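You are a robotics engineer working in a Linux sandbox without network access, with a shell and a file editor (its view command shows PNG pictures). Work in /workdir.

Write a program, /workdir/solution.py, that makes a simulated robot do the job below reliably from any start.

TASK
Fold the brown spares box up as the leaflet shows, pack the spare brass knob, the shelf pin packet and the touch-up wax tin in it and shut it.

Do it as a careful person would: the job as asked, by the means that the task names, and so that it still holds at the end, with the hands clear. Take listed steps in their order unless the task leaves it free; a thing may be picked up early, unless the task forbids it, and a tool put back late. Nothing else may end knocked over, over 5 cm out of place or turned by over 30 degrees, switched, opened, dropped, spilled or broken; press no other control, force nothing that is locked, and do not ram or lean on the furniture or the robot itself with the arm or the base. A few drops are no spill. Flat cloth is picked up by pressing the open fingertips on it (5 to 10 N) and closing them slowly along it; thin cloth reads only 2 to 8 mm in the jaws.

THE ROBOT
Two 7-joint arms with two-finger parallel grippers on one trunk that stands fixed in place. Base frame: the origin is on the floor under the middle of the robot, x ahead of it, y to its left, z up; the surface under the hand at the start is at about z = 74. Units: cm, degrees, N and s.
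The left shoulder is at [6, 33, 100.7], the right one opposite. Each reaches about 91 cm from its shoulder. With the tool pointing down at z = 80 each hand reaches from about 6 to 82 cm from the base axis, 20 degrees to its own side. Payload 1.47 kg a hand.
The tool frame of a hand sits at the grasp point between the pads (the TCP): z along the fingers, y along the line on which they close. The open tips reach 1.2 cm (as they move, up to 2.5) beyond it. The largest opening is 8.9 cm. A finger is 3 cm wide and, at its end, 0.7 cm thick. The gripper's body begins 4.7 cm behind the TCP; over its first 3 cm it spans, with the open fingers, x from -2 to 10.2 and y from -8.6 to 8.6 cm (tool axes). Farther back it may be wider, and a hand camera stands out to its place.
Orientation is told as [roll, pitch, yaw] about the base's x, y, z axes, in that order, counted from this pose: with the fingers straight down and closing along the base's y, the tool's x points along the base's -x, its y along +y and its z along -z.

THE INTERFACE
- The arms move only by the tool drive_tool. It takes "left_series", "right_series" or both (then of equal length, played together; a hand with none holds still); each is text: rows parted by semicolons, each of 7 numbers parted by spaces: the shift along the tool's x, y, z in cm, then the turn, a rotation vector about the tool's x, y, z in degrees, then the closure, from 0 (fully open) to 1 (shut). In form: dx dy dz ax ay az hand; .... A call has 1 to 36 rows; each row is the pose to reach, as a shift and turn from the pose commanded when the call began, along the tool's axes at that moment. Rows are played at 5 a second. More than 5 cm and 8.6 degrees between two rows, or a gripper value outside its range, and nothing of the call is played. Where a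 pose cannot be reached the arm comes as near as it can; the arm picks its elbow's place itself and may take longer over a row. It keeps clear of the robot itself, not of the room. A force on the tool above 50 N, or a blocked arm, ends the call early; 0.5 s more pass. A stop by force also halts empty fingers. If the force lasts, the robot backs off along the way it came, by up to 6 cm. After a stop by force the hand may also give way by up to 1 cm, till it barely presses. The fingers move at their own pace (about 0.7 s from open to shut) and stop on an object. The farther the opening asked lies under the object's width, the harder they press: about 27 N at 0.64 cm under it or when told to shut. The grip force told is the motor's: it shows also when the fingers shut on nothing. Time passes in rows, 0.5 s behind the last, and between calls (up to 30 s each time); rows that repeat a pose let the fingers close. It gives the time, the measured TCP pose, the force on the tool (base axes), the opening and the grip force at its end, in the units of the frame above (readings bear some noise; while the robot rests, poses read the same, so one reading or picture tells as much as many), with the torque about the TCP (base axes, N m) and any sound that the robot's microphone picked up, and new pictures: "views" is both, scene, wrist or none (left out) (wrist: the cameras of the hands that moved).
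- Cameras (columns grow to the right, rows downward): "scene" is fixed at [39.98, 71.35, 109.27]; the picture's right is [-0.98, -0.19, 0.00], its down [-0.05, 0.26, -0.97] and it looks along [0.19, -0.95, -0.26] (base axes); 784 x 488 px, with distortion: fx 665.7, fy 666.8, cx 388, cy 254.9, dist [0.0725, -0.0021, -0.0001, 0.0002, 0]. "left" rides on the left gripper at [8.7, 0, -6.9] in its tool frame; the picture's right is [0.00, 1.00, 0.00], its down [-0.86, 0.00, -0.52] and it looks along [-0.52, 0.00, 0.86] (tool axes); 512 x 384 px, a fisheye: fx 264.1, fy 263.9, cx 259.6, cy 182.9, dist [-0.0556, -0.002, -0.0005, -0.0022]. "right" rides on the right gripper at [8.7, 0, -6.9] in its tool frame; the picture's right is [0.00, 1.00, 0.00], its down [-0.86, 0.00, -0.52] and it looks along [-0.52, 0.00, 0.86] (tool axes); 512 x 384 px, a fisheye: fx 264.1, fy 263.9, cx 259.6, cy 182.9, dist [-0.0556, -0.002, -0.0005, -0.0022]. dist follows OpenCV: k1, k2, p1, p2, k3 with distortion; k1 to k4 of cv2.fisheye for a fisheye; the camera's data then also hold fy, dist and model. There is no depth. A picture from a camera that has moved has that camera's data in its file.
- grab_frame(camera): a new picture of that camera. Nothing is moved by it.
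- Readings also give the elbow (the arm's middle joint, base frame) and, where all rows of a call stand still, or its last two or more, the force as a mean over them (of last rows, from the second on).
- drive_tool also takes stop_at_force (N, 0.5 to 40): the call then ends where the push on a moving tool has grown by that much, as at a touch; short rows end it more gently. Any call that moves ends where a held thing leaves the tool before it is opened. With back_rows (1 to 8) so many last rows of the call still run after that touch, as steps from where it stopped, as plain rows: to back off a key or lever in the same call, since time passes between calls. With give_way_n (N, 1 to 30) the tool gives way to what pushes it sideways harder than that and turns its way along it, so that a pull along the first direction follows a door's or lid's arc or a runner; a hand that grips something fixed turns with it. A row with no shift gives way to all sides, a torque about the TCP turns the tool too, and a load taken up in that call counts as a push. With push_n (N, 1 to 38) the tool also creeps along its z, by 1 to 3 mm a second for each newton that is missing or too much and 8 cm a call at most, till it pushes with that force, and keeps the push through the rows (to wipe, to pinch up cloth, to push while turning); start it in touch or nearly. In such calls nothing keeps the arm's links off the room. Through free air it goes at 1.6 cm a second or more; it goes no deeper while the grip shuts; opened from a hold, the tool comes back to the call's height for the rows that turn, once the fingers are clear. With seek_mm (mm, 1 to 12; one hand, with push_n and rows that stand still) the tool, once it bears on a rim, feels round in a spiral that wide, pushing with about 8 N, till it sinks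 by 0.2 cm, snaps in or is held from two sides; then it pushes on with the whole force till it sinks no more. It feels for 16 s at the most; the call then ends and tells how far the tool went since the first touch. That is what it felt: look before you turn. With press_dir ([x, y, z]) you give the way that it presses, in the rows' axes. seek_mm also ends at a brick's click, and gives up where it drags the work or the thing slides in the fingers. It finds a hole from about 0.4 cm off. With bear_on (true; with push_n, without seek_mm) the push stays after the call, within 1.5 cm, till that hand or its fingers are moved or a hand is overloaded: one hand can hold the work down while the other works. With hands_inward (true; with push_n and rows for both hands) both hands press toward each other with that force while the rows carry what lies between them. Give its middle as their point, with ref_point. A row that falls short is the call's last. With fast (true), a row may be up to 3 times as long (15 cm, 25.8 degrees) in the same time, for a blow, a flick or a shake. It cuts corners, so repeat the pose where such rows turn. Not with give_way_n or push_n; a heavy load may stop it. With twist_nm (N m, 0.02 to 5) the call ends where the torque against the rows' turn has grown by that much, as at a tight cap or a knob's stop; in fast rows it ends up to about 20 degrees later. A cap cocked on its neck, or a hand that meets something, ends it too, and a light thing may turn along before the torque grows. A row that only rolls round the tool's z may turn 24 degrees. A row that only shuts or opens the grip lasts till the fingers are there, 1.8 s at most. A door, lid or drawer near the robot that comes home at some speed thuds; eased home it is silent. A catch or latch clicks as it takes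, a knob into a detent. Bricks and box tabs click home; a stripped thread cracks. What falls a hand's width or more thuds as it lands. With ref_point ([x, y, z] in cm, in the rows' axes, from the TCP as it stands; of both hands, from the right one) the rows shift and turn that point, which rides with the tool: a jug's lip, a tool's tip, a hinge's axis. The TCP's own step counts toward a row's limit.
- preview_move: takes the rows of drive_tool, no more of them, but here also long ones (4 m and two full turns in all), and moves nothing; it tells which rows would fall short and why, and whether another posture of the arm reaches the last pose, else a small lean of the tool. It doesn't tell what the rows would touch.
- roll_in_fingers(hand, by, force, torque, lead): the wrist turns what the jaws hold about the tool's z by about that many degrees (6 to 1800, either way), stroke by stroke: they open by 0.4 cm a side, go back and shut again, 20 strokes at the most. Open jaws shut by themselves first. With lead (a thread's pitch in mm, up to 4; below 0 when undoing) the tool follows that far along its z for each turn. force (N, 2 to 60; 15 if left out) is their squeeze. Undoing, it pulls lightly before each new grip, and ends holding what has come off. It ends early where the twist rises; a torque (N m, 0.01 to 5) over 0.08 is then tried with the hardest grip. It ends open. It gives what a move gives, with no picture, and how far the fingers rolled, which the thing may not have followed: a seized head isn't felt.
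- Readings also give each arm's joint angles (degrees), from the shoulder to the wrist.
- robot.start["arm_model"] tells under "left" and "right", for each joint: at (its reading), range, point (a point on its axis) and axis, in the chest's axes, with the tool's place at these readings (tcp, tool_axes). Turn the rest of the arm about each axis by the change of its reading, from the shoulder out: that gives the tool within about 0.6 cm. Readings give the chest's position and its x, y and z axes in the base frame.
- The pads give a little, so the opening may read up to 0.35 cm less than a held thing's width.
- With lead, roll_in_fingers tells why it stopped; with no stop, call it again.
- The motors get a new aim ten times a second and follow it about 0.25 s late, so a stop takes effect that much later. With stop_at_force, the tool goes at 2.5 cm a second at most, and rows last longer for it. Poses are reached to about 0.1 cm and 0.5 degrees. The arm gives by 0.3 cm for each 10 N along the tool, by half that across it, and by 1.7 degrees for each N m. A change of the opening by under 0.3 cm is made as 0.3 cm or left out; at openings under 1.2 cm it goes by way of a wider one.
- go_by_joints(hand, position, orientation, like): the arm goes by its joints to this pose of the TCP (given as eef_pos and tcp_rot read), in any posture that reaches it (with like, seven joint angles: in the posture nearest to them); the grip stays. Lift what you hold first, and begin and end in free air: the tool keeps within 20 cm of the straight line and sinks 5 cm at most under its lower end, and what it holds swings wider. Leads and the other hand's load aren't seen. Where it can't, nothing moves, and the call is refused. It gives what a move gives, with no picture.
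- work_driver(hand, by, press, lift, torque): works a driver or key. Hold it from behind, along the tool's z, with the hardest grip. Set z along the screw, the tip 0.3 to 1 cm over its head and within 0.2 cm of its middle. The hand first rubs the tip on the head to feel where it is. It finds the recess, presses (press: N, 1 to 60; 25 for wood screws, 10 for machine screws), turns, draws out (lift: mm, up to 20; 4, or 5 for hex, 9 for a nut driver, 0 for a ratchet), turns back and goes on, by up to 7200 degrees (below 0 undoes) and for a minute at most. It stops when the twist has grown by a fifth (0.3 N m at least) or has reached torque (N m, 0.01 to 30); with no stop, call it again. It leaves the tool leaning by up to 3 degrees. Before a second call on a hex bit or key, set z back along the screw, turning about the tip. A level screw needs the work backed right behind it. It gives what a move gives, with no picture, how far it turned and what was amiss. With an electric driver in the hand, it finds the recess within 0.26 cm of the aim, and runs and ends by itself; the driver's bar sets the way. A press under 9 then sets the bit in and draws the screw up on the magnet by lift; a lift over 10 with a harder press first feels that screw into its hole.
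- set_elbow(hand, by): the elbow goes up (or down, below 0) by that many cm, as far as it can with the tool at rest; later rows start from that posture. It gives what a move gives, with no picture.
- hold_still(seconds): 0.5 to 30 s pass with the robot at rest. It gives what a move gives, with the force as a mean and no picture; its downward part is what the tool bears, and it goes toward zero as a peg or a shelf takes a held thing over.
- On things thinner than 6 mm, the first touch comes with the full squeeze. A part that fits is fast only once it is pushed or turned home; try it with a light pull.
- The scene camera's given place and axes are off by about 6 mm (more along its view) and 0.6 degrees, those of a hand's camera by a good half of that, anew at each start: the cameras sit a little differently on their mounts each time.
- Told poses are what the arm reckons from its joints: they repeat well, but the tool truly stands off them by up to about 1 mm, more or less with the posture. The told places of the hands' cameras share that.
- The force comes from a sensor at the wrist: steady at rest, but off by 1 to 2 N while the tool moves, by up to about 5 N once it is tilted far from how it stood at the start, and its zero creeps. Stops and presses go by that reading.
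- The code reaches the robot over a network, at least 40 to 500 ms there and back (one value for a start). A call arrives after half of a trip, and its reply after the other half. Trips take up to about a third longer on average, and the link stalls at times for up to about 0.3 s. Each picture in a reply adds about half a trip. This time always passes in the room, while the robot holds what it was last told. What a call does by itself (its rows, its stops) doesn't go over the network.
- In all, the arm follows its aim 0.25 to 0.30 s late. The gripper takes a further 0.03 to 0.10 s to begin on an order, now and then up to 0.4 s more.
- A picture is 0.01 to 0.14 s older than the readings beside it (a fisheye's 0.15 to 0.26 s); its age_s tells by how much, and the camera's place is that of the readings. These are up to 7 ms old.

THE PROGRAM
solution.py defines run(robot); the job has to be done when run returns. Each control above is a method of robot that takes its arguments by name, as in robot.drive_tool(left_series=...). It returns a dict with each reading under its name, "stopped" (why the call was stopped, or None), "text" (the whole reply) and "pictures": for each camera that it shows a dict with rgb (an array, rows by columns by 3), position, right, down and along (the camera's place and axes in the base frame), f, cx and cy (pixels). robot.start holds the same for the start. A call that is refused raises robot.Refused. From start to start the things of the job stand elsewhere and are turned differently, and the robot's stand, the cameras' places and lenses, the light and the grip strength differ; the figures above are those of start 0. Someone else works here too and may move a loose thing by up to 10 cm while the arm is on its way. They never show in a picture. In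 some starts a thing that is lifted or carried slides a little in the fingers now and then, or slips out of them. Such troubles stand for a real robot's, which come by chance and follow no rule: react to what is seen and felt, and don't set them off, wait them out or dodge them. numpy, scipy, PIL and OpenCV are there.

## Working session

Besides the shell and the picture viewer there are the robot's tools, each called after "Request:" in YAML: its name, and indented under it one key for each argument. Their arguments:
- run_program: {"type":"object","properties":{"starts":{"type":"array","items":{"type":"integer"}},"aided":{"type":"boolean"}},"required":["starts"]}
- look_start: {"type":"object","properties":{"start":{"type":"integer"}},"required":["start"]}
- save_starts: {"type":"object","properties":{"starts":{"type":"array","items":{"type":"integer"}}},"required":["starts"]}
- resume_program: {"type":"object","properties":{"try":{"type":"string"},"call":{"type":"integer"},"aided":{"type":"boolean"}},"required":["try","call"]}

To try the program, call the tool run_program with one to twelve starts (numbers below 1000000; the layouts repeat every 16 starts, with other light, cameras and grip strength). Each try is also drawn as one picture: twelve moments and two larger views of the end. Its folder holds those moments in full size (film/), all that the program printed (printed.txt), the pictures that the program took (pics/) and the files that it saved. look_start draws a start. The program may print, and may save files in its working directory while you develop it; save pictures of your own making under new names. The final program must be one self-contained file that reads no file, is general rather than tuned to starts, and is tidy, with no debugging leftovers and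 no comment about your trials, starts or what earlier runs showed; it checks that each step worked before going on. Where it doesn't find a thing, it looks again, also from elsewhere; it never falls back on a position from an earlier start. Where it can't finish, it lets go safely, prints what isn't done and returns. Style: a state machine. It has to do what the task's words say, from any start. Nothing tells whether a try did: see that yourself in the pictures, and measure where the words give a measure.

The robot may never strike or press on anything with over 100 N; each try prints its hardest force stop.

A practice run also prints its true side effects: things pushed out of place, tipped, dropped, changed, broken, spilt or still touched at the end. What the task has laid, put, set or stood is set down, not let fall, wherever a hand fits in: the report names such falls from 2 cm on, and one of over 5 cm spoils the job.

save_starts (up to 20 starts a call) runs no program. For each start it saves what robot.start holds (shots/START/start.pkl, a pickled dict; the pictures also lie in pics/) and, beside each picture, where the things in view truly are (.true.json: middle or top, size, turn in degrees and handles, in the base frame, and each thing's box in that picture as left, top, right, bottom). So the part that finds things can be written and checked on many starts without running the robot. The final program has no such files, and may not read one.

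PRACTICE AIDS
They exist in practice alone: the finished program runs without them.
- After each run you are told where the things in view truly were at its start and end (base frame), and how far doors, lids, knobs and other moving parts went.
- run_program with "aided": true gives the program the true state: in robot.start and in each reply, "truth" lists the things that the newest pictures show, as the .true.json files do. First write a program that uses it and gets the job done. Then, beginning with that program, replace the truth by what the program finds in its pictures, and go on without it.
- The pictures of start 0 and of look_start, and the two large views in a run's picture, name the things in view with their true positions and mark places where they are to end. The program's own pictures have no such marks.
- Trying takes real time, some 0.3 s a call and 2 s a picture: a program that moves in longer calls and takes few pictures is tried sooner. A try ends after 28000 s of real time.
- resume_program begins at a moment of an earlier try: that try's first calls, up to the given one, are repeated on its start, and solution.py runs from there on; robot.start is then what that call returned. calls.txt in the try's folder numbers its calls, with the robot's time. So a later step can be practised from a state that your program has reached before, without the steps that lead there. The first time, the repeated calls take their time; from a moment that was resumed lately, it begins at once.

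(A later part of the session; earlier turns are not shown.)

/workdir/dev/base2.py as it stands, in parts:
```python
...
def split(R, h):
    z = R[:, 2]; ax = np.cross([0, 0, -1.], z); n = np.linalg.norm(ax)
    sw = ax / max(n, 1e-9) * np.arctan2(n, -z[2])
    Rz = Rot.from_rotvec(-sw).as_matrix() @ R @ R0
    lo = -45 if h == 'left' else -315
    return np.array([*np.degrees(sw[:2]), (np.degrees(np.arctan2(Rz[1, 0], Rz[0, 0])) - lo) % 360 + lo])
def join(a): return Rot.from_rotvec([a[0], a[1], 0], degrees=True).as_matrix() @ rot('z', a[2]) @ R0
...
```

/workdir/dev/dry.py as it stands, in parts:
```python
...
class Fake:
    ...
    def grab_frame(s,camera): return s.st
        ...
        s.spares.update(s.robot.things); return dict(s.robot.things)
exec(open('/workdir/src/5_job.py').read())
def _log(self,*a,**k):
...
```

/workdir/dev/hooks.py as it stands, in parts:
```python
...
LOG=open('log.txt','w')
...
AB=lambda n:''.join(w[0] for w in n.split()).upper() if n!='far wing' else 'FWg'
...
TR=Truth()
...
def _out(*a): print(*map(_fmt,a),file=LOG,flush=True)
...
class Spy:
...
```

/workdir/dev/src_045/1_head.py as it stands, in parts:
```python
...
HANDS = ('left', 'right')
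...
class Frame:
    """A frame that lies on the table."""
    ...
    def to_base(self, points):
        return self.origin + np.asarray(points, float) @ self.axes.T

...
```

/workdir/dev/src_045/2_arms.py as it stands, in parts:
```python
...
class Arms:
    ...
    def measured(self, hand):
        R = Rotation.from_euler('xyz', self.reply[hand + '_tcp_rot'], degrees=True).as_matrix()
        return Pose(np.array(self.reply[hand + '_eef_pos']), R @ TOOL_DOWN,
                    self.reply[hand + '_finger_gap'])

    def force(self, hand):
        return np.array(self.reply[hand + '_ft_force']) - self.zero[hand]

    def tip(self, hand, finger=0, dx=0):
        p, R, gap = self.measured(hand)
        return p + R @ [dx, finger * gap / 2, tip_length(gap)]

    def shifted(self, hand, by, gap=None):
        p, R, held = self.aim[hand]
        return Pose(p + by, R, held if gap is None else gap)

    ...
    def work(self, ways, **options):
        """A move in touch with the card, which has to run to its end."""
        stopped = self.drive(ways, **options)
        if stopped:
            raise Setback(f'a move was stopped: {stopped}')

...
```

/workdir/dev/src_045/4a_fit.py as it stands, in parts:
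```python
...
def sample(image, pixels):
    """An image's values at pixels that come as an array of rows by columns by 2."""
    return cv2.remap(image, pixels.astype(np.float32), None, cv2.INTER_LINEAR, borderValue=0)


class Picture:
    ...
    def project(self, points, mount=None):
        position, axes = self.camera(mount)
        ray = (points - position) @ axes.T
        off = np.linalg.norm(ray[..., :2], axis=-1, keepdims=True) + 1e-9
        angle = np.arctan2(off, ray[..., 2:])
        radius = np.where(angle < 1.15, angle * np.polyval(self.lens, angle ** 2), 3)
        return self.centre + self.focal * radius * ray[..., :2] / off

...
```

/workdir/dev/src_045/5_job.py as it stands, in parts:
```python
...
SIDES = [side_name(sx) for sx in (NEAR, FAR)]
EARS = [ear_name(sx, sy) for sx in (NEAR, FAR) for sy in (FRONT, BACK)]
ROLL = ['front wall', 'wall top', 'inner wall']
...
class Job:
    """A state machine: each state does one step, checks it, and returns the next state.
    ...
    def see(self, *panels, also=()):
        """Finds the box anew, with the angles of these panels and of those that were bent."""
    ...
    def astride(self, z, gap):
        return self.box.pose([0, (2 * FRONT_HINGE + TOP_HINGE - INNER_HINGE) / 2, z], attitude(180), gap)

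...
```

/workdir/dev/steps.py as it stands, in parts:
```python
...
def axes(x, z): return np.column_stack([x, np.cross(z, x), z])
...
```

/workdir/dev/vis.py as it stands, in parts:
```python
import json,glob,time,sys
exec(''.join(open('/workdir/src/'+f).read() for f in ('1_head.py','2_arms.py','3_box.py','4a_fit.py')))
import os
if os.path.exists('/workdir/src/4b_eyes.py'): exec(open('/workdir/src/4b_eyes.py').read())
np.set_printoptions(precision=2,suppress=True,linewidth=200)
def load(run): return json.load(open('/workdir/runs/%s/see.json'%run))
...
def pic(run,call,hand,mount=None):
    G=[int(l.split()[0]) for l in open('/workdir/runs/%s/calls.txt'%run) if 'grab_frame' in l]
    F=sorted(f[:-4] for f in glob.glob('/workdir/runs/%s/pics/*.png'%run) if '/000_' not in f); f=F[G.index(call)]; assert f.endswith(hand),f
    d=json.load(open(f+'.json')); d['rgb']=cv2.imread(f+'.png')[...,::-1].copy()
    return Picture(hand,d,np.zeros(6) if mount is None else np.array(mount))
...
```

```bash
cd /workdir; for s in 16 32; do echo $s; sed -n '/== roll_front/,$p' runs/045_start$s/log.txt | grep -v '^   q' | sed -E 's/(NBE|FBE)=[0-9]+ //g' | cut -c1-190 | head -42; done
```

```text
16
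== roll_front call 158 t 292.00 20:31:25
  see 165 [51.4 -14.3 182] q0.90 n1  | FW=52 WT=14 NS=80 NFE=85 FS=80 FFE=85 off=(-0.0 0.2 -0.1)
ears (0.19 -0.41 7.50) (-0.07 6.92 4.09) 
  see 172 [51.4 -14.5 182] q0.87 n2 FW*=48 WT*=22 | FW=52 WT=14 NS=92 NFE=89 FS=92 FFE=89 off=(0.0 0.1 -0.2)
roll (0.21 0.29 4.80) | FW=90 WT=70 IW=29 NS=92 NFE=90 FS=92 FFE=90 off=(0.0 0.1 -0.2)
rolled (-2.76 4.29 3.30) (-0.02 -6.20 1.83) 1.50 7.30 | FW=90 WT=70 IW=105 NS=92 NFE=90 FS=92 FFE=90 off=(0.1 -0.0 -0.4)
== seat_tabs call 182 t 329.60 20:33:12
pinch (-0.28 -2.59 1.50) (-0.06 -7.00 1.92) 0.94 6.30 | FW=90 WT=70 IW=110 NS=92 NFE=90 FS=92 FFE=90 off=(0.0 -0.1 -0.2)
stroke (1.45 -4.75 8.40) (-0.19 -6.95 1.61) 0 | FW=90 WT=70 IW=110 NS=92 NFE=90 FS=92 FFE=90 off=(0.0 -0.0 -0.4)
== lock_front call 188 t 336.30 20:33:38
lock 8 (2.91 -2.70 8.20) (0.01 -6.69 5.21) 0 
lock 16 (5.92 -5.69 16.10) (-0.01 -6.67 5.19) 0 
lock 26 (8.73 -8.39 26.20) (-0.02 -6.65 5.17) 0 
FAILED lock_front the tabs did not click home | FW=90 WT=70 IW=108 NS=92 NFE=90 FS=92 FFE=90 off=(-0.0 0.0 -0.5)
  see 203 [51.3 -14.4 181] q0.88 n4 FW*=53 WT*=42 IW*=64 | FW=53 WT=52 IW=61 NS=84 NFE=86 FS=84 FFE=86 off=(-0.1 0.0 0.0)
== roll_front call 203 t 362.60 20:34:57
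  see 208 [51.4 -14.3 181] q0.89 n1 WT=42 | FW=53 WT=52 IW=61 NS=84 NFE=86 FS=84 FFE=86 off=(-0.0 0.2 0.1)
ears (-0.10 0.20 6.30) (-0.04 6.98 3.97) 
  see 215 [51.4 -14.3 181] q0.92 n2 FW*=53 WT*=46 | FW=52 WT=52 IW=61 NS=92 NFE=89 FS=92 FFE=89 off=(-0.1 0.2 -0.1)
roll (0.63 -2.82 0.80) | FW=78 WT=52 IW=61 NS=92 NFE=89 FS=92 FFE=89 off=(-0.0 0.2 0.1)
rolled (-1.05 1.93 0.50) (-0.00 -6.67 1.49) 1.33 4.70 | FW=90 WT=70 IW=110 NS=92 NFE=90 FS=92 FFE=90 off=(0.0 -0.2 0.5)
== seat_tabs call 224 t 399.30 20:37:08
pinch (-0.26 -2.69 0.40) (-0.02 -7.06 1.84) 0.94 6.50 | FW=90 WT=70 IW=110 NS=92 NFE=90 FS=92 FFE=90 off=(-0.0 -0.2 0.1) tilt 1
stroke (1.87 -5.25 9.10) (-0.11 -6.94 1.69) 0 | FW=90 WT=70 IW=110 NS=92 NFE=90 FS=92 FFE=90 off=(-0.1 -0.0 0.1)
== lock_front call 230 t 405.80 20:37:42
lock 8 (3.54 -2.69 8.10) (-0.09 -6.70 5.19) 0 
lock 16 (4.71 -3.71 14.40) (-0.13 -6.66 5.18) 0 
lock 26 (9.61 -8.03 25.80) (-0.15 -6.66 5.16) 0 
FAILED lock_front the tabs did not click home | FW=90 WT=70 IW=108 NS=92 NFE=90 FS=92 FFE=90 off=(-0.1 0.0 -0.1)
  see 245 [51.3 -14.3 181] q0.83 n4 FW*=52 WT*=59 IW*=24 NS=91 FS=91 | FW=53 WT=52 IW=62 NS=84 NFE=86 FS=84 FFE=86 off=(-0.1 0.0 -0.2)
== roll_front call 245 t 438.00 20:39:37
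  see 250 [51.4 -14.1 181] q0.84 n1 WT=59 IW=24 NS=91 FS=91 | FW=53 WT=52 IW=62 NS=84 NFE=86 FS=84 FFE=86 off=(-0.0 0.2 0.1)
ears (0.51 0.39 7.00) (-0.08 6.95 4.18) 
  see 257 [51.3 -14.1 181] q0.92 n2 FW*=52 WT*=84 IW=24 | FW=52 WT=51 IW=62 NS=92 NFE=89 FS=92 FFE=89 off=(-0.1 0.2 -0.1)
roll (-0.36 -2.99 0.50) | FW=79 WT=51 IW=62 NS=92 NFE=89 FS=92 FFE=89 off=(-0.1 0.2 -0.1)
rolled (-0.29 0.31 0.50) (0.00 -6.64 1.45) 1.33 3.30 | FW=90 WT=71 IW=110 NS=92 NFE=90 FS=92 FFE=90 off=(-0.0 -0.2 -0.6) tilt 1
== seat_tabs call 266 t 476.70 20:41:57
pinch (-0.26 -3.10 0.70) (-0.04 -6.94 1.87) 0.94 15.30 | FW=90 WT=70 IW=110 NS=92 NFE=90 FS=92 FFE=90 off=(-0.0 -0.0 -0.6)
stroke (3.27 -6.07 13.40) (-0.08 -6.88 1.87) 0 | FW=90 WT=70 IW=110 NS=92 NFE=90 FS=92 FFE=90 off=(-0.1 0.0 -0.7)
== lock_front call 272 t 483.30 20:42:29
lock 8 (3.54 -2.87 8.60) (-0.11 -6.70 5.02) 0 
lock 16 (4.83 -3.60 15.50) (-0.16 -6.62 4.99) 0 
32
== roll_front call 158 t 305.70 20:32:35
  see 165 [50.6 -13.4 182] q0.89 n1  | FW=52 WT=15 NS=81 NFE=85 FS=80 FFE=85 off=(-0.1 0.1 -0.1)
ears (-0.08 0.40 7.20) (-0.17 6.94 4.01) 
  see 172 [50.6 -13.4 182] q0.87 n2 FW*=49 WT*=21 | FW=52 WT=15 NS=92 NFE=89 FS=92 FFE=89 off=(-0.1 0.1 -0.1)
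roll (0.03 0.90 4.60) | FW=90 WT=70 IW=28 NS=92 NFE=90 FS=92 FFE=90 off=(-0.1 0.1 -0.1)
rolled (0.06 1.60 4.60) (-0.03 -6.18 1.82) 1.65 11.40 | FW=90 WT=70 IW=103 NS=92 NFE=90 FS=92 FFE=90 off=(-0.1 -0.2 -0.1)
== seat_tabs call 182 t 345.20 20:34:35
pinch (0.39 -2.82 1.20) (-0.04 -7.06 1.88) 0.96 7.70 | FW=90 WT=70 IW=110 NS=92 NFE=90 FS=92 FFE=90 off=(-0.1 -0.2 -0.3)
stroke (2.44 -4.20 9.10) (-0.14 -7.01 1.65) 0 | FW=90 WT=70 IW=110 NS=92 NFE=90 FS=92 FFE=90 off=(-0.1 -0.2 -0.5)
== lock_front call 188 t 352.50 20:35:06
lock 8 (2.98 -3.12 8.00) (-0.03 -6.79 5.29) 0 
lock 16 (6.65 -6.66 16.60) (-0.07 -6.76 5.27) 0 
lock 26 (9.06 -9.05 25.70) (-0.14 -6.70 5.26) 0 
FAILED lock_front the tabs did not click home | FW=90 WT=70 IW=108 NS=92 NFE=90 FS=92 FFE=90 off=(-0.2 -0.1 -0.9)
  see 203 [50.7 -13.3 181] q0.86 n4 FW*=87 WT*=83 IW*=106 NFE=83 | FW=90 WT=70 IW=106 NS=92 NFE=90 FS=92 FFE=90 off=(-0.0 0.0 -0.1)
== roll_front call 203 t 384.80 20:36:49
  see 208 [50.6 -13.2 181] q0.85 n1 WT=83 NFE=83 | FW=90 WT=70 IW=106 NS=92 NFE=90 FS=92 FFE=90 off=(-0.1 0.1 0.0)
ears (0.18 -1.10 9.80) (-0.19 6.99 4.63) 
  see 215 [50.7 -13.2 181] q0.86 n2 FW*=88 WT*=83 NFE=83 | FW=90 WT=70 IW=106 NS=92 NFE=90 FS=92 FFE=90 off=(-0.0 0.1 0.2)
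== seat_tabs call 217 t 414.40 20:38:19
pinch (-0.23 -1.40 0.90) (-0.13 -6.93 1.88) 0.96 6.70 | FW=90 WT=70 IW=110 NS=92 NFE=90 FS=92 FFE=90 off=(-0.0 -0.1 0.2)
stroke (1.32 -3.93 8.30) (-0.19 -6.91 1.61) 0 | FW=90 WT=70 IW=110 NS=92 NFE=90 FS=92 FFE=90 off=(-0.0 -0.1 -0.0)
== lock_front call 223 t 420.80 20:38:50
lock 8 (2.95 -2.46 8.40) (-0.03 -6.73 5.28) 0 
lock 16 (5.70 -4.91 14.50) (-0.05 -6.71 5.26) 0 
lock 26 (9.54 -8.39 25.80) (-0.08 -6.68 5.24) 0 
FAILED lock_front the tabs did not click home | FW=90 WT=70 IW=108 NS=92 NFE=90 FS=92 FFE=90 off=(-0.1 -0.0 -0.0)
  see 238 [50.8 -13.2 181] q0.85 n4 FW*=51 WT*=46 IW*=63 | FW=53 WT=52 IW=62 NS=85 NFE=86 FS=85 FFE=87 off=(-0.0 -0.0 -0.0)
== roll_front call 238 t 449.70 20:40:28
  see 243 [50.8 -13.1 181] q0.87 n1 WT=46 | FW=53 WT=52 IW=62 NS=85 NFE=86 FS=85 FFE=87 off=(-0.1 0.0 0.2)
ears (-0.10 0.20 6.90) (-0.07 6.98 4.21) 
  see 250 [50.8 -13.1 181] q0.91 n2 FW*=51 WT*=50 | FW=52 WT=52 IW=62 NS=92 NFE=89 FS=92 FFE=89 off=(-0.0 0.0 0.0)
roll (-0.35 -2.39 0.10) | FW=79 WT=52 IW=62 NS=92 NFE=89 FS=92 FFE=89 off=(0.0 0.2 0.2)
rolled (-0.16 1.60 0.40) (0.01 -6.61 1.53) 1.33 4.70 | FW=90 WT=70 IW=111 NS=92 NFE=90 FS=92 FFE=90 off=(0.0 -0.2 0.2)
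== seat_tabs call 259 t 489.70 20:42:47
pinch (0.64 -2.72 1.20) (0.03 -6.98 1.88) 0.93 7.90 | FW=90 WT=70 IW=110 NS=92 NFE=90 FS=92 FFE=90 off=(0.0 -0.2 0.2)
stroke (3.58 -5.18 9.80) (-0.08 -6.90 1.74) 0 | FW=90 WT=70 IW=110 NS=92 NFE=90 FS=92 FFE=90 off=(-0.0 -0.1 -0.2)
== lock_front call 265 t 497.10 20:43:25
lock 8 (2.85 -2.16 7.50) (-0.09 -6.72 5.09) 0 
lock 16 (5.80 -4.33 16.40) (-0.10 -6.67 5.06) 0 
lock 26 (10.07 -6.13 26.10) (-0.15 -6.55 5.04) 0 
FAILED lock_front the tabs did not click home | FW=53 WT=50 IW=66 NS=92 NFE=89 FS=92 FFE=89 off=(-0.0 -0.3 -0.2)
```

```bash
cd /workdir && grep -v '^   q' runs/045_start34/log.txt | cut -c1-200 | head -48; for s in 18 29 33 35 36 37 40 47 45; do echo $s $(grep -E '^(rolled|pinch|stroke)' runs/045_start$s/log.txt | sed -E 's/\([^)]*\) //; s/\| FW=[0-9]+//; s/NS=.*//'); done
```

```text
== survey call 0 t 0 20:12:22
plan 38.50 [50.5 -6.0 185] [65.4 27.5 17] {knob:[58.8 25.4 180], packet:[66.4 27.8 114], tin:[73.9 29.9 45]} 
== slide_blank call 6 t 5.80 20:12:45
  see 9 [63.9 -9.2 149] q0.69 n4  |  off=(0.2 0.4 0.2)
slide -0.10 (10.36 -14.41 0.15) (3.95 30.58 0.10) (0.04 -2.78 0.10) (-0.43 2.66 0.00) 
slide -0.28 (10.43 -14.42 0.11) (3.91 30.52 0.09) (0.28 -4.73 0.80) (-0.79 5.59 0.70) 
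slide -0.36 (10.44 -14.42 0.11) (3.91 30.52 0.09) (0.74 -5.50 0.40) (-0.78 5.95 1.20) 
slide -0.36 (10.28 -14.46 0.08) (3.94 30.51 0.09) (0.14 -6.50 2.40) (-0.93 5.82 -0.40) 
slide -0.39 (10.36 -14.36 0.01) (3.90 30.56 0.06) (0.26 -6.81 1.60) (-0.76 6.03 -0.20) 
slide -0.41 (10.29 -14.33 -0.01) (3.81 30.61 0.13) (-0.11 -7.22 1.70) (-1.10 7.22 -0.30) 
slide -0.41 (10.49 -14.33 0.01) (3.85 30.59 0.10) (0.60 -7.38 1.90) (-0.87 6.77 -0.20) 
slide -0.40 (10.41 -14.31 0.01) (3.78 30.59 0.16) (-0.22 -7.21 1.90) (-1.00 7.11 -0.50) 
  see 23 [50.0 -6.0 186] q0.73 n4  |  off=(0.3 -0.1 0.3)
== calibrate call 23 t 39.30 20:16:15
mounts (0.28 0.12 -0.67 0.18 -0.31 -0.06) (-0.09 0.14 0.57 0.23 -0.25 -0.05) 
== start_sides call 37 t 68.80 20:17:31
  see 40 [49.7 -5.8 187] q0.91 n1  |  off=(0.0 0.1 0.0)
level 0.15 0.21 
steer 0 (3.50 -0.20 0.50) (-3.71 0.12 -0.10) (14.46 0.04 0.16) (-14.38 0.15 0.27) 
steer 0 (11.63 0.48 1.80) (-12.36 0.20 -0.30) (14.54 0.13 0.09) (-14.32 0.23 0.42) 
steer 0 (17.76 0.39 2.00) (-18.46 0.50 0.20) (14.55 0.11 -0.05) (-14.26 0.25 0.57) 
steer 0 (23.91 -0.42 1.90) (-23.76 0.80 0.30) (14.65 -0.02 -0.06) (-14.13 0.25 0.46) 
steer 4 (25.09 -0.65 -0.60) (-25.16 0.86 0.00) (14.67 -0.10 0.27) (-14.11 0.11 0.60) 
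steer 8 (26.43 -0.40 -0.30) (-26.51 0.51 -0.50) (14.71 0.05 0.75) (-14.12 0.02 0.90) 
steer 13 (27.32 -0.50 -0.10) (-27.80 0.66 -0.40) (14.70 0.04 1.18) (-14.11 0.07 1.26) 
steer 18 (24.89 -0.63 -0.10) (-25.30 0.58 -0.60) (14.66 -0.03 1.73) (-14.13 0.00 1.60) 
steer 24 (23.83 -0.21 -0.10) (-23.97 0.73 -0.40) (14.64 -0.03 2.11) (-14.14 -0.11 2.17) 
steer 31 (20.30 -0.31 -0.40) (-21.07 0.60 -0.20) (14.66 0.03 2.74) (-14.12 -0.11 2.59) 
steer 39 (-0.26 0.33 0.20) (-0.10 0.01 0.00) (12.90 -0.12 3.67) (-12.98 -0.58 2.74) 
  see 58 [52.2 -5.8 185] q0.87 n6 NS*=10 FS*=9 | NS=3 FS=8 off=(-0.0 0.1 -0.3)
== fold_sides call 58 t 100.00 20:19:53
  see 66 [52.3 -5.6 185] q0.88 n1 NS=10 | NS=3 FS=8 off=(0.0 0.2 0.1)
side (2.48 -2.72 7.50) (4.52 -2.99 0.77) 
  see 75 [53.4 -5.8 181] q0.86 n4 NS*=0 | NS=3 FS=8 off=(-0.0 0.0 -0.2)
FAILED fold_sides the near side stands at 1 degrees | NS=3 FS=8 off=(-0.0 0.0 -0.2)
  see 84 [53.1 -5.8 181] q0.84 n1  | NS=3 FS=8 off=(0.0 0.1 0.1)
== fold_sides call 84 t 161.40 20:23:15
  see 92 [53.2 -5.7 181] q0.89 n1  | NS=3 FS=8 off=(0.0 0.1 -0.1)
side (3.58 -2.24 9.70) (4.51 -2.94 0.77) 
  see 101 [54.4 -6.0 177] q0.88 n4 NS*=0 | NS=3 FS=8 off=(-0.0 0.1 -0.1)
FAILED fold_sides the near side stands at 1 degrees | NS=3 FS=8 off=(-0.0 0.1 -0.1)
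  see 110 [54.1 -5.9 176] q0.84 n1  | NS=3 FS=8 off=(0.0 0.1 -0.2)
== fold_sides call 110 t 218.60 20:26:31
  see 118 [54.2 -5.9 176] q0.89 n1  | NS=3 FS=8 off=(0.1 0.1 0.1)
side (4.19 -1.11 9.60) (4.42 -2.87 0.77) 
  see 127 [55.3 -6.2 172] q0.88 n4 NS*=1 | NS=3 FS=8 off=(-0.0 0.0 0.0)
FAILED fold_sides the near side stands at 2 degrees | NS=3 FS=8 off=(-0.0 0.0 0.0)
  see 136 [55.1 -6.1 172] q0.84 n1  | NS=3 FS=8 off=(0.0 0.1 0.0)
18 rolled (-0.02 -6.68 1.47) 1.33 3.80 WT=77 IW=103 pinch (-0.02 -6.90 1.94) 0.96 17.60 WT=78 IW=102 stroke (-0.01 -6.87 1.93) 0 WT=79 IW=102
29 rolled (-0.07 -6.62 1.57) 1.32 3.80 WT=78 IW=103 pinch (-0.01 -6.91 1.85) 0.96 15.90 WT=78 IW=102 stroke (-0.04 -6.82 1.83) 0 WT=79 IW=102
33 rolled (-0.03 -6.53 1.77) 1.28 4.20 WT=74 IW=106 pinch (0.02 -6.94 1.94) 0.95 10.00 WT=76 IW=104 stroke (-0.08 -6.89 1.78) 0 WT=76 IW=104
35 rolled (-0.01 -6.56 1.50) 1.33 4.50 WT=78 IW=102 pinch (-0.02 -6.90 1.88) 0.94 16.00 WT=79 IW=101 stroke (-0.04 -6.85 1.88) 0 WT=79 IW=101
36 rolled (-0.01 -6.53 1.64) 1.32 4.50 WT=78 IW=102 pinch (-0.09 -6.94 1.87) 0.97 8.10 WT=80 IW=100 stroke (-0.12 -6.87 1.80) 2 WT=80 IW=100
37 rolled (-0.06 -6.60 1.69) 1.33 3.30 WT=74 IW=106 pinch (-0.00 -6.95 1.96) 0.96 7.20 WT=76 IW=104 stroke (-0.12 -6.87 1.66) 0 WT=77 IW=103
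40 rolled (-0.02 -6.51 1.87) 1.18 24.00 WT=76 IW=104 BW=2 pinch (0.02 -6.94 1.88) 0.96 17.30 WT=79 IW=102 stroke (-0.07 -6.76 1.88) 0 WT=79 IW=102
47 rolled (-0.08 -6.34 1.72) 1.27 4.10 WT=75 IW=105 pinch (-0.04 -6.80 1.92) 0.95 19.00 WT=76 IW=104 stroke (-0.04 -6.78 1.92) 0 WT=77 IW=104
45 rolled (-0.09 -6.62 1.57) 1.28 3.00 WT=76 IW=104 pinch (0.01 -6.93 1.87) 0.96 17.80 WT=77 IW=103 stroke (-0.03 -6.82 1.85) 0 WT=77 IW=103
```

```bash
cd /workdir && cat > dev/t17.py <<'EOF'
exec(open('/workdir/dev/vis.py').read())
rows=[]
for run in sys.argv[1:]:
    R=load(run); r=[r for r in R if r['state']=='start_sides'][0]; tb=Frame(*r['box'])
    G=[int(l.split()[0]) for l in open('/workdir/runs/%s/calls.txt'%run) if 'grab_frame' in l]
    c=[g for g in G if g<r['call']-1][-6:]
    p=pic(run,c[1],'left',r['mounts']['left'])
    x,y=np.meshgrid(np.arange(-9,9,.025),np.arange(-4,-19,-.025))
    im=sample(p.rgb[...,::-1].copy(),p.project(tb.to_base(np.dstack([x,y,0*x+.3]))))
    im=cv2.convertScaleAbs(im,alpha=1.4)
    for yy in (-6,-7,-12,-17): cv2.line(im,(0,int((-4-yy)/.025)),(25,int((-4-yy)/.025)),(0,255,0),1)
    rows.append(im)
cv2.imwrite('v/a.png',np.hstack(rows))
EOF
python dev/t17.py 045_start16 045_start36
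```

```text
(no output)
```

View /workdir/v/a.png

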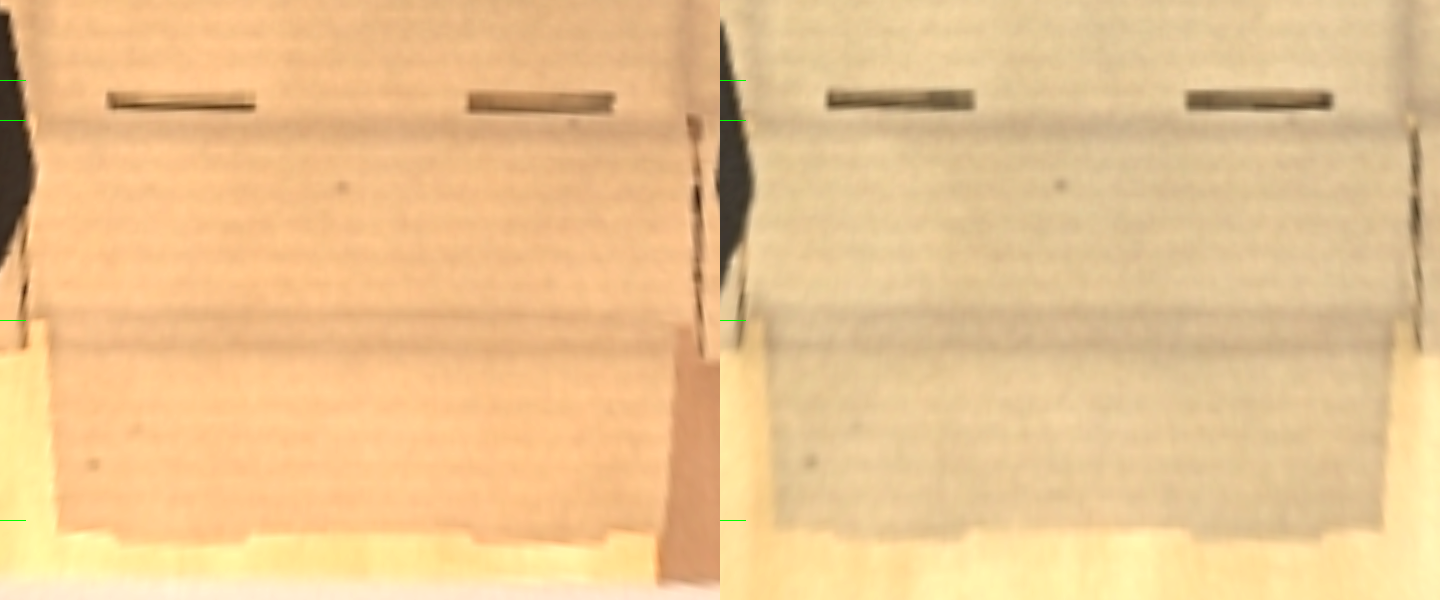

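```bash
cd /workdir && python - <<'EOF'
import re,glob
for f in sorted(glob.glob('runs/04[45]_*/log.txt')):
    L=open(f).read().split('== start_sides')
    if len(L)<2: continue
    t=L[1].split('\n== ')[0]
    S=[[float(x) for x in re.findall(r'-?\d+\.?\d*',l)] for l in t.split('\n') if l.startswith('steer')]
    sp=[s[7]-s[10] for s in S]
    print(f[5:16],'z0 %.2f %.2f'%(S[3][9],S[3][12]),'F',' '.join('%2.0f'%((s[1]-s[4])/2) for s in S[3:]),'| shrink',' '.join('%.2f'%(sp[3]-x) for x in sp[4:]),'|',re.findall(r'NS\*.*? off',t)[-1][:-4], 'lvl',re.findall(r'level (.*)',t)[0])
EOF
grep -E '^(pinch|stroke|ears)' runs/045_start{18,29,33,37,45,47}/log.txt | sed -E 's/runs.045_//; s/.log.txt//; s/(NBE|FBE)=[0-9]+ //g' | grep -v stroke | cut -c1-170
```

```text
044_start16 z0 -0.01 0.48 F 24 25 25 26 23 20 17 14 | shrink 0.06 0.15 0.34 0.62 1.12 1.55 2.33 | NS*=20 FS*=15 | NS=22 FS=18 lvl 0.15 0.20 
044_start18 z0 0.08 0.53 F 23 26 26 25 24 20 17 14 | shrink 0.04 0.10 0.33 0.56 0.97 1.52 2.27 | NS*=26 FS*=20 | NS=22 FS=18 lvl 0.15 0.21 
044_start20 z0 0.17 0.46 F 22 25 26 26 23 20 17 14 | shrink 0.02 0.16 0.35 0.57 1.02 1.53 2.32 | NS*=28 FS*=21 | NS=22 FS=17 lvl 0.17 0.18 
044_start22 z0 -0.02 0.45 F 24 25 25 26 23 21 18 13 | shrink -0.00 0.14 0.30 0.58 0.94 1.38 2.13 | NS*=23 FS*=17 | NS=21 FS=17 lvl 0.15 0.18 
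044_start23 z0 -0.03 0.39 F 24 24 26 26 24 21 17 13 | shrink 0.02 0.13 0.32 0.56 0.90 1.46 2.26 | NS*=31 FS*=18 | NS=22 FS=18 lvl 0.15 0.18 
044_start25 z0 -0.01 0.52 F 24 25 25 25 24 20 18 14 | shrink -0.02 0.10 0.31 0.57 0.99 1.45 2.20 | NS*=24 FS*=17 | NS=21 FS=17 lvl 0.15 0.20 
044_start26 z0 0.22 0.43 F 23 24 25 26 24 20 17 14 | shrink 0.02 0.08 0.33 0.48 0.93 1.51 2.27 | NS*=26 FS*=18 | NS=21 FS=17 lvl 0.18 0.20 
044_start27 z0 0.11 0.50 F 23 25 25 25 23 21 17 15 | shrink 0.00 0.11 0.33 0.55 0.91 1.61 2.22 | NS*=25 FS*=15 | NS=21 FS=17 lvl 0.15 0.22 
044_start28 z0 0.31 0.46 F 23 24 25 25 24 21 17 14 | shrink 0.02 0.08 0.29 0.58 0.99 1.54 2.33 | NS*=22 FS*=15 | NS=22 FS=17 lvl 0.27 0.15 
044_start29 z0 0.20 0.43 F 24 24 25 25 24 20 17 14 | shrink -0.02 0.13 0.30 0.55 0.93 1.50 2.22 | NS*=28 FS*=17 | NS=20 FS=17 lvl 0.20 0.22 
044_start30 z0 -0.04 0.52 F 24 25 26 25 23 21 17 14 | shrink -0.02 0.04 0.25 0.55 0.87 1.39 2.21 | NS*=28 FS*=18 | NS=21 FS=17 lvl 0.15 0.19 
045_start16 z0 -0.00 0.44 F 24 25 26 26 23 21 17 14 | shrink 0.02 0.17 0.34 0.58 0.94 1.57 2.40 | NS*=26 FS*=15 | NS=22 FS=17 lvl 0.15 0.19 
045_start18 z0 0.08 0.44 F 23 25 25 25 24 21 17 14 | shrink 0.01 0.13 0.30 0.58 0.97 1.52 2.22 | NS*=24 FS*=16 | NS=21 FS=18 lvl 0.15 0.20 
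045_start29 z0 0.21 0.44 F 24 25 25 26 23 20 18 13 | shrink -0.01 0.11 0.28 0.53 0.98 1.44 2.29 | NS*=28 FS*=24 | NS=21 FS=17 lvl 0.18 0.19 
045_start32 z0 -0.05 0.47 F 22 25 25 26 24 20 17 14 | shrink 0.05 0.18 0.35 0.56 1.02 1.60 2.23 | NS*=25 FS*=16 | NS=21 FS=17 lvl 0.15 0.21 
045_start33 z0 0.23 0.36 F 23 24 25 25 24 21 17 14 | shrink 0.01 0.12 0.34 0.57 0.91 1.59 2.28 | NS*=27 FS*=19 | NS=21 FS=18 lvl 0.22 0.18 
045_start34 z0 -0.06 0.46 F 24 25 26 28 25 24 21 -0 | shrink 0.00 -0.05 -0.03 -0.01 0.00 0.00 2.90 | NS*=10 FS*=9 | NS=3 FS=8 lvl 0.15 0.21 
045_start35 z0 0.00 0.48 F 24 25 25 26 24 21 17 14 | shrink 0.06 0.19 0.35 0.58 1.00 1.57 2.15 | NS*=25 FS*=18 | NS=20 FS=18 lvl 0.15 0.20 
045_start36 z0 0.19 0.48 F 22 24 25 26 24 21 17 14 | shrink 0.01 0.10 0.30 0.53 1.00 1.43 2.24 | NS*=22 FS*=16 | NS=22 FS=17 lvl 0.15 0.17 
045_start37 z0 0.25 0.51 F 24 24 25 26 23 21 17 14 | shrink -0.01 0.09 0.31 0.55 0.89 1.53 2.13 | NS*=21 FS*=16 | NS=20 FS=17 lvl 0.21 0.20 
045_start40 z0 0.21 0.42 F 22 24 25 26 23 21 17 14 | shrink 0.01 0.12 0.26 0.60 0.92 1.57 2.37 | NS*=22 FS*=16 | NS=22 FS=18 lvl 0.20 0.15 
045_start45 z0 0.23 0.49 F 24 25 26 26 23 20 17 13 | shrink -0.02 0.11 0.29 0.55 0.88 1.46 2.19 | NS*=27 FS*=20 | NS=21 FS=17 lvl 0.20 0.20 
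045_start47 z0 0.04 0.41 F 24 24 25 26 24 21 17 14 | shrink 0.04 0.17 0.33 0.53 0.97 1.56 2.25 | NS*=27 FS*=15 | NS=21 FS=17 lvl 0.15 0.19 
start18:ears (-0.23 -0.38 7.10) (-0.11 6.94 4.00) 
start18:pinch (-1.90 -1.27 2.00) (-0.02 -6.90 1.94) 0.96 17.60 | FW=90 WT=78 IW=102 NS=92 NFE=90 FS=91 FFE=90 off=(-0.2 0.0 0.2)
start29:ears (-0.27 0.23 7.10) (-0.09 6.93 4.18) 
start29:pinch (-0.78 -2.22 0.00) (-0.01 -6.91 1.85) 0.96 15.90 | FW=90 WT=78 IW=102 NS=92 NFE=90 FS=92 FFE=90 off=(0.0 -0.0 0.0)
start33:ears (0.30 0.09 6.90) (-0.05 6.95 3.95) 
start33:pinch (-0.15 -2.40 0.50) (0.02 -6.94 1.94) 0.95 10.00 | FW=90 WT=76 IW=104 NS=92 NFE=90 FS=92 FFE=90 off=(0.0 -0.1 0.0)
start37:ears (-0.07 0.50 7.30) (-0.11 6.99 4.09) 
start37:pinch (-1.18 -1.64 -0.60) (-0.00 -6.95 1.96) 0.96 7.20 | FW=90 WT=76 IW=104 NS=92 NFE=90 FS=92 FFE=90 off=(0.0 -0.1 0.1)
start45:ears (0.17 -0.23 6.80) (-0.13 6.96 4.13) 
start45:pinch (-0.55 -2.55 -0.20) (0.01 -6.93 1.87) 0.96 17.80 | FW=90 WT=77 IW=103 NS=92 NFE=90 FS=92 FFE=90 off=(0.0 -0.1 0.1)
start47:ears (-0.09 0.20 6.60) (-0.12 6.93 4.07) 
start47:pinch (0.84 -1.15 1.50) (-0.04 -6.80 1.92) 0.95 19.00 | FW=90 WT=76 IW=104 NS=92 NFE=90 FS=92 FFE=90 off=(0.0 0.1 -0.0)
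```

```bash
cd /workdir && cat > mk.py <<'EOF'
import sys,re
src=''.join(open('/workdir/src/'+f).read() for f in ('1_head.py','2_arms.py','3_box.py','4a_fit.py','4b_eyes.py','5_job.py'))
if sys.argv[1:]==['final']:
    src=re.sub(r'(?m)^ *self\.log\(.*\n','',src)
else:
    src+=open('/workdir/dev/hooks.py').read()
    for f in sys.argv[1:]: src+='\n'+open('/workdir/dev/'+f).read()
compile(src,'solution.py','exec')
open('/workdir/solution.py','w').write(src); print(len(src.splitlines()),'lines')
EOF
cat > dev/res.py <<'EOF'
def resumed(robot,grip=None,mounts=None):
    j=Job(Spy(robot))
    for c in ('scene','left','right'): j.robot.grab_frame(camera=c)
    j.box=j.work_place=TR.box; j.fold=Counter(TR.fold); j.grip=grip; j.calibrated=True
    if mounts: j.eyes.mounts={h:np.array(m) for h,m in zip(HANDS,mounts)}
    return j
def ex(j,label):
    j.robot.grab_frame(camera='scene'); f=TR.fold; a=j.arms
    _out(label,'F',j.force('left'),'R',j.force('right'),'tip',j.tip('left'),'gap %.2f %.0fN'%(a.measured('left').gap,a.reply['left_gripper_force']),'clk',a.clicks,' '.join('%s=%.1f'%(AB(k),f.get(k,0)) for k in ROLL+SIDES+EARS[::2]))
def run(robot):
    try: experiment(robot)
    except Exception: traceback.print_exc(file=LOG); LOG.flush()
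EOF
cat > dev/x.py <<'EOF'
def experiment(robot):
    j=resumed(robot,('right',6.9)); a=j.arms
    ex(j,'start')
    j.work('left',[j.astride(1.9,1.4)]+[j.astride(1.9,0.55)]*4,turn_step=3); ex(j,'pinch')
    j.robot.grab_frame(camera='left'); j.robot.grab_frame(camera='right')
    j.work('left',[j.astride(1.9,1.4)]+[j.astride(1.9,0)]*4,turn_step=3); ex(j,'hard')
    j.work('left',j.astride(1.1,0),step=0.2); ex(j,'stroke')
    j.work('right',a.shifted('right',1.0*Z),step=0.2); ex(j,'right up 1')
    j.work('right',a.shifted('right',2*Z),step=0.4); ex(j,'right up 3')
    j.work('left',j.astride(0.5,0),step=0.2); ex(j,'stroke more')
    for d in (-0.3,0.3,0):
        p=j.astride(0.9,0); j.work('left',[p._replace(p=p.p+j.box.axes@Y*d)]*3,step=0.2); ex(j,'shift %s'%d)
EOF
python mk.py res.py x.py
```

```text
1701 lines
```

Request:
resume_program:
  try: "045_start32"
  call: 182
  aided: true

```text
start 32: the program ran to its end; ended at 366 s after 24 calls; force stops 0; side effects: spares box front is still touched; spares box inner is still touched; picture: runs/046_start32/film.png
truly, at the start (base frame, cm): brown spares box middle [60.2, -16.4, 74.1], turned 159.0 degrees; spare brass knob middle [55.8, 15.2, 75.8], turned -113.0 degrees; brown spares box inside top [60.2, -16.6, 74.3], turned 159.0 degrees; shelf pin packet middle [63.0, 12.1, 75.3], turned -107.0 degrees; touch-up wax tin middle [70.2, 9.1, 75.3], turned -113.0 degrees; brown spares box back wall middle [56.8, -25.4, 74.1], turned to -0.0 degrees (shut 90.0, open 0.0); brown spares box left back ear middle [66.7, -29.0, 74.1], turned to 0.0 degrees (shut 90.0, open 0.0); brown spares box right back ear middle [47.0, -21.6, 74.1], turned to 0.0 degrees (shut 90.0, open 0.0);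 brown spares box left side middle [70.1, -20.1, 74.1], turned to -0.0 degrees (shut 90.0, open 0.0); brown spares box lid middle [53.7, -33.9, 74.1], turned to -0.0 degrees (shut 90.0, open 0.0); brown spares box right side middle [50.3, -12.7, 74.1], turned to -0.0 degrees (shut 90.0, open 0.0); brown spares box left lid wing middle [62.5, -37.5, 74.1], turned to 0.0 degrees (shut 90.0, open 0.0); brown spares box front wall middle [63.6, -7.5, 74.1], turned to -0.0 degrees (shut 90.0, open 0.0); brown spares box right lid wing middle [44.7, -30.8, 74.1], turned to 0.0 degrees (shut 90.0, open 0.0); brown spares box wall top middle [64.6, -4.9, 74.1], turned to -0.0 degrees (shut 90.0, open 0.0); brown spares box left front ear middle [73.5, -11.0, 74.1], turned to -0.0 degrees (shut 90.0, open 0.0)
truly, at the end (base frame, cm): brown spares box middle [51.0, -13.1, 74.1], turned -178.0 degrees; spare brass knob middle [55.8, 15.2, 75.8], turned -113.0 degrees; brown spares box inside top [51.0, -13.3, 74.3], turned -178.0 degrees; shelf pin packet middle [63.0, 12.1, 75.3], turned -107.0 degrees; brown spares box wall top middle [50.8, -6.3, 79.1], turned to 70.8 degrees (shut 90.0, open 0.0); brown spares box inner wall middle [50.8, -6.6, 76.8], turned to 109.3 degrees (shut 90.0, open 0.0); brown spares box front wall middle [50.8, -6.0, 76.6], turned to 90.0 degrees (shut 90.0, open 0.0); brown spares box right front ear middle [45.7, -6.5, 76.5], turned to 89.6 degrees (shut 90.0, open 0.0); brown spares box right back ear middle [45.9, -20.2, 76.5], turned to 88.4 degrees (shut 90.0, open 0.0); brown spares box back wall middle [51.3, -22.7, 74.2], turned to 0.0 degrees (shut 90.0, open 0.0); brown spares box left back ear middle [56.6, -19.8, 76.5], turned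 to 88.5 degrees (shut 90.0, open 0.0); brown spares box right side middle [42.9, -13.4, 76.6], turned to 91.8 degrees (shut 90.0, open 0.0); brown spares box left side middle [59.1, -12.9, 76.6], turned to 91.8 degrees (shut 90.0, open 0.0); brown spares box lid middle [51.6, -31.7, 74.2], turned to -0.0 degrees (shut 90.0, open 0.0); brown spares box right lid wing middle [42.1, -32.3, 74.2], turned to 0.0 degrees (shut 90.0, open 0.0); brown spares box left lid wing middle [61.1, -31.7, 74.2], turned to 0.0 degrees (shut 90.0, open 0.0)
truly, parts that move: brown spares box back wall turns from 90 (shut) to 0 (open) degrees: -0 at the start, -0.4 to 2.6 on the way, 0 at the end; brown spares box left back ear turns from 90 (shut) to 0 (open) degrees: 0 at the start, -10.5 to 151.5 on the way, 88.5 at the end; brown spares box right back ear turns from 90 (shut) to 0 (open) degrees: 0 at the start, -13.3 to 151.7 on the way, 88.4 at the end; brown spares box left side turns from 90 (shut) to 0 (open) degrees: -0 at the start, -0 to 141.4 on the way, 91.8 at the end; brown spares box lid turns from 90 (shut) to 0 (open) degrees: -0 at the start, -0.2 to 0.4 on the way, -0 at the end; brown spares box right side turns from 90 (shut) to 0 (open) degrees: -0 at the start, -2.3 to 142.6 on the way, 91.8 at the end; brown spares box left lid wing turns from 90 (shut) to 0 (open) degrees: 0 at the start, 0 to 0 on the way, 0 at the end; brown spares box front wall turns from 90 (shut) to 0 (open) degrees: -0 at the start, -0 to 93.2 on the way, 90 at the end
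```

```bash
cd /workdir; cat $(ls -d runs/046*)/log.txt | cut -c1-220
```

```text
start F (0.15 1.30 4.50) R (1.20 -0.04 4.70) tip (0.11 -6.81 1.91) gap 1.65 11N clk 0 FW=90.5 WT=70.0 IW=103.6 NS=91.6 FS=91.6 NFE=90.0 FFE=90.0
pinch F (1.53 -2.06 0.90) R (0.31 0.29 4.40) tip (0.00 -7.30 1.51) gap 0.96 9N clk 0 FW=90.0 WT=69.9 IW=110.1 NS=91.8 FS=91.8 NFE=90.0 FFE=90.0
hard F (-0.49 -2.58 2.40) R (0.22 0.49 4.50) tip (-0.03 -7.25 1.53) gap 0.96 23N clk 0 FW=90.0 WT=69.6 IW=110.5 NS=91.8 FS=91.8 NFE=90.0 FFE=90.0
stroke F (4.44 -7.26 14.80) R (-0.08 0.60 3.80) tip (-0.03 -7.22 1.55) gap 0.96 23N clk 0 FW=90.0 WT=69.6 IW=110.5 NS=91.8 FS=91.8 NFE=90.0 FFE=90.0
right up 1 F (3.23 -4.82 13.30) R (1.02 0.46 2.80) tip (-0.09 -7.13 1.56) gap 0.93 23N clk 0 FW=90.0 WT=69.8 IW=110.3 NS=91.8 FS=91.8 NFE=90.0 FFE=90.0
right up 3 F (2.36 -3.89 12.70) R (1.29 -0.25 -0.20) tip (-0.11 -7.09 1.56) gap 0.93 23N clk 0 FW=90.0 WT=69.9 IW=110.2 NS=91.8 FS=91.8 NFE=90.0 FFE=90.0
stroke more F (5.82 -7.81 23.00) R (1.09 -0.34 -0.20) tip (-0.14 -7.04 1.54) gap 0.93 23N clk 0 FW=90.0 WT=70.3 IW=109.8 NS=91.8 FS=91.8 NFE=90.0 FFE=90.0
shift -0.3 F (2.28 -0.58 14.20) R (1.18 -0.54 -0.50) tip (-0.14 -7.05 1.54) gap 0.93 23N clk 0 FW=90.0 WT=70.6 IW=109.5 NS=91.8 FS=91.8 NFE=90.0 FFE=90.0
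shift 0.3 F (2.18 -6.28 16.30) R (1.19 -0.24 -0.30) tip (-0.21 -6.92 1.51) gap 0.93 23N clk 0 FW=90.0 WT=70.8 IW=109.3 NS=91.8 FS=91.8 NFE=90.0 FFE=90.0
shift 0 F (1.41 -2.55 15.00) R (1.10 -0.14 -0.30) tip (-0.21 -6.91 1.51) gap 0.93 23N clk 0 FW=90.0 WT=70.8 IW=109.3 NS=91.8 FS=91.8 NFE=90.0 FFE=90.0
```

```bash
cd /workdir; grep -E '^roll \(' runs/04[45]_start*/log.txt | sed -E 's/runs.//; s/.log.txt//; s/(NBE|FBE)=[0-9]+ //g' | cut -c1-150; python - <<'EOF'
import json,glob
for f in sorted(glob.glob('/workdir/runs/045_*/see.json')):
    R=[r for r in json.load(open(f)) if r['state']=='roll_front']
    if len(R)>1: print(f[14:25],{k:v for k,v in R[1]['fold'].items() if v>3})
EOF
```

```text
044_start16:roll (-0.01 -0.20 4.60) | FW=90 WT=69 IW=19 NS=92 NFE=90 FS=92 FFE=90 off=(-0.1 0.1 -0.1)
044_start20:roll (-0.30 0.60 5.40) | FW=90 WT=73 IW=17 NS=90 NFE=90 FS=92 FFE=90 off=(0.2 0.9 -0.1)
044_start22:roll (0.69 -0.13 5.30) | FW=90 WT=69 IW=18 NS=92 NFE=90 FS=92 FFE=90 off=(-0.1 0.0 -0.2)
044_start23:roll (1.16 -0.59 5.10) | FW=90 WT=71 IW=20 NS=90 NFE=90 FS=92 FFE=90 off=(0.2 0.9 -0.9)
044_start25:roll (1.70 -0.38 5.30) | FW=90 WT=70 IW=21 NS=92 NFE=90 FS=92 FFE=90 off=(0.2 0.3 0.7)
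044_start26:roll (0.70 -0.13 4.70) | FW=90 WT=70 IW=24 NS=92 NFE=90 FS=92 FFE=90 off=(0.1 0.1 -0.1)
044_start27:roll (0.72 -0.26 5.70) | FW=90 WT=70 IW=21 NS=92 NFE=90 FS=92 FFE=90 off=(0.1 0.2 -0.1)
044_start28:roll (0.31 -0.07 4.50) | FW=90 WT=71 IW=18 NS=92 NFE=90 FS=92 FFE=90 off=(-0.2 0.1 0.1)
044_start30:roll (-0.44 -0.67 4.80) | FW=90 WT=70 IW=25 NS=92 NFE=90 FS=92 FFE=90 off=(0.1 0.0 -0.2)
045_start16:roll (0.21 0.29 4.80) | FW=90 WT=70 IW=29 NS=92 NFE=90 FS=92 FFE=90 off=(0.0 0.1 -0.2)
045_start16:roll (0.63 -2.82 0.80) | FW=78 WT=52 IW=61 NS=92 NFE=89 FS=92 FFE=89 off=(-0.0 0.2 0.1)
045_start16:roll (-0.36 -2.99 0.50) | FW=79 WT=51 IW=62 NS=92 NFE=89 FS=92 FFE=89 off=(-0.1 0.2 -0.1)
045_start16:roll (-0.22 -2.70 -0.10) | FW=80 WT=49 IW=63 NS=92 NFE=89 FS=92 FFE=89 off=(-0.1 0.1 -0.0)
045_start16:roll (-0.60 -3.00 0.80) | FW=78 WT=48 IW=64 NS=92 NFE=89 FS=92 FFE=89 off=(-0.0 0.2 0.3)
045_start18:roll (0.41 0.17 4.60) | FW=90 WT=71 IW=30 NS=92 NFE=90 FS=92 FFE=90 off=(-0.2 0.1 0.2)
045_start29:roll (0.50 -0.06 4.50) | FW=90 WT=70 IW=33 NS=92 NFE=90 FS=92 FFE=90 off=(0.0 0.2 -0.2)
045_start32:roll (0.03 0.90 4.60) | FW=90 WT=70 IW=28 NS=92 NFE=90 FS=92 FFE=90 off=(-0.1 0.1 -0.1)
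045_start32:roll (-0.35 -2.39 0.10) | FW=79 WT=52 IW=62 NS=92 NFE=89 FS=92 FFE=89 off=(0.0 0.2 0.2)
045_start32:roll (-0.83 -2.79 -0.20) | FW=78 WT=50 IW=63 NS=92 NFE=89 FS=92 FFE=89 off=(-0.0 0.1 0.5)
045_start32:roll (0.50 -1.40 0.30) | FW=67 WT=54 IW=62 NS=92 NFE=89 FS=92 FFE=89 off=(-0.1 -0.0 0.1)
045_start33:roll (0.11 0.30 5.20) | FW=90 WT=70 IW=30 NS=92 NFE=90 FS=92 FFE=90 off=(0.0 0.1 0.2)
045_start35:roll (1.53 0.38 4.70) | FW=90 WT=70 IW=34 NS=92 NFE=90 FS=92 FFE=90 off=(-0.1 0.2 0.1)
045_start36:roll (-0.00 -0.10 4.30) | FW=90 WT=71 IW=32 NS=92 NFE=90 FS=92 FFE=90 off=(0.0 0.2 0.1)
045_start37:roll (0.19 -0.21 4.00) | FW=90 WT=70 IW=32 NS=92 NFE=90 FS=92 FFE=90 off=(0.0 0.1 0.1)
045_start40:roll (-0.01 -0.20 4.70) | FW=90 WT=70 IW=32 NS=92 NFE=90 FS=92 FFE=90 off=(-0.1 0.3 0.2)
045_start45:roll (0.36 -0.35 4.00) | FW=90 WT=70 IW=30 NS=92 NFE=90 FS=92 FFE=90 off=(-0.0 0.0 0.1)
045_start47:roll (0.79 -0.24 4.10) | FW=90 WT=71 IW=31 NS=92 NFE=90 FS=92 FFE=90 off=(0.0 0.1 -0.0)
045_start16 {'near back ear': 95.0, 'near side': 92.0, 'far back ear': 91.0, 'far side': 92.0, 'front wall': 51.7, 'near front ear': 88.6, 'wall top': 14.4, 'far front ear': 88.6}
045_start18 {'near back ear': 95.2, 'near side': 92.0, 'near front ear': 88.6, 'front wall': 51.8, 'far back ear': 92.0, 'wall top': 15.6, 'far side': 92.0, 'far front ear': 88.6}
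045_start29 {'far side': 92.0, 'front wall': 52.0, 'wall top': 15.8, 'far front ear': 88.6, 'far back ear': 91.5, 'near side': 92.0, 'near front ear': 88.6, 'near back ear': 91.2}
045_start32 {'far back ear': 90.9, 'near back ear': 92.6, 'far side': 92.0, 'near side': 92.0, 'front wall': 51.7, 'wall top': 14.8, 'far front ear': 88.6, 'near front ear': 88.6}
045_start33 {'front wall': 53.5, 'wall top': 16.0, 'near front ear': 88.6, 'far front ear': 88.6, 'near side': 92.0, 'far side': 92.0, 'near back ear': 90.8, 'far back ear': 89.8}
045_start35 {'near side': 92.0, 'near back ear': 96.5, 'near front ear': 88.6, 'front wall': 51.9, 'wall top': 16.1, 'far side': 92.0, 'far back ear': 94.3, 'far front ear': 88.6}
045_start36 {'near front ear': 88.6, 'near side': 92.0, 'front wall': 52.0, 'wall top': 14.7, 'near back ear': 93.5, 'far front ear': 88.6, 'far side': 92.0, 'far back ear': 94.5}
045_start37 {'near side': 92.0, 'near back ear': 92.0, 'near front ear': 88.6, 'front wall': 52.1, 'wall top': 15.8, 'far side': 92.0, 'far back ear': 91.8, 'far front ear': 88.6}
045_start40 {'front wall': 51.8, 'near side': 92.0, 'wall top': 15.4, 'far side': 92.0, 'near front ear': 88.6, 'near back ear': 91.7, 'far front ear': 88.6, 'far back ear': 90.2}
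045_start45 {'near back ear': 93.0, 'near side': 92.0, 'far back ear': 91.1, 'near front ear': 88.6, 'far side': 92.0, 'front wall': 51.7, 'wall top': 15.9, 'far front ear': 88.6}
045_start47 {'near back ear': 93.2, 'near side': 92.0, 'near front ear': 88.6, 'far back ear': 90.5, 'front wall': 51.4, 'far side': 92.0, 'wall top': 15.4, 'far front ear': 88.6}
```

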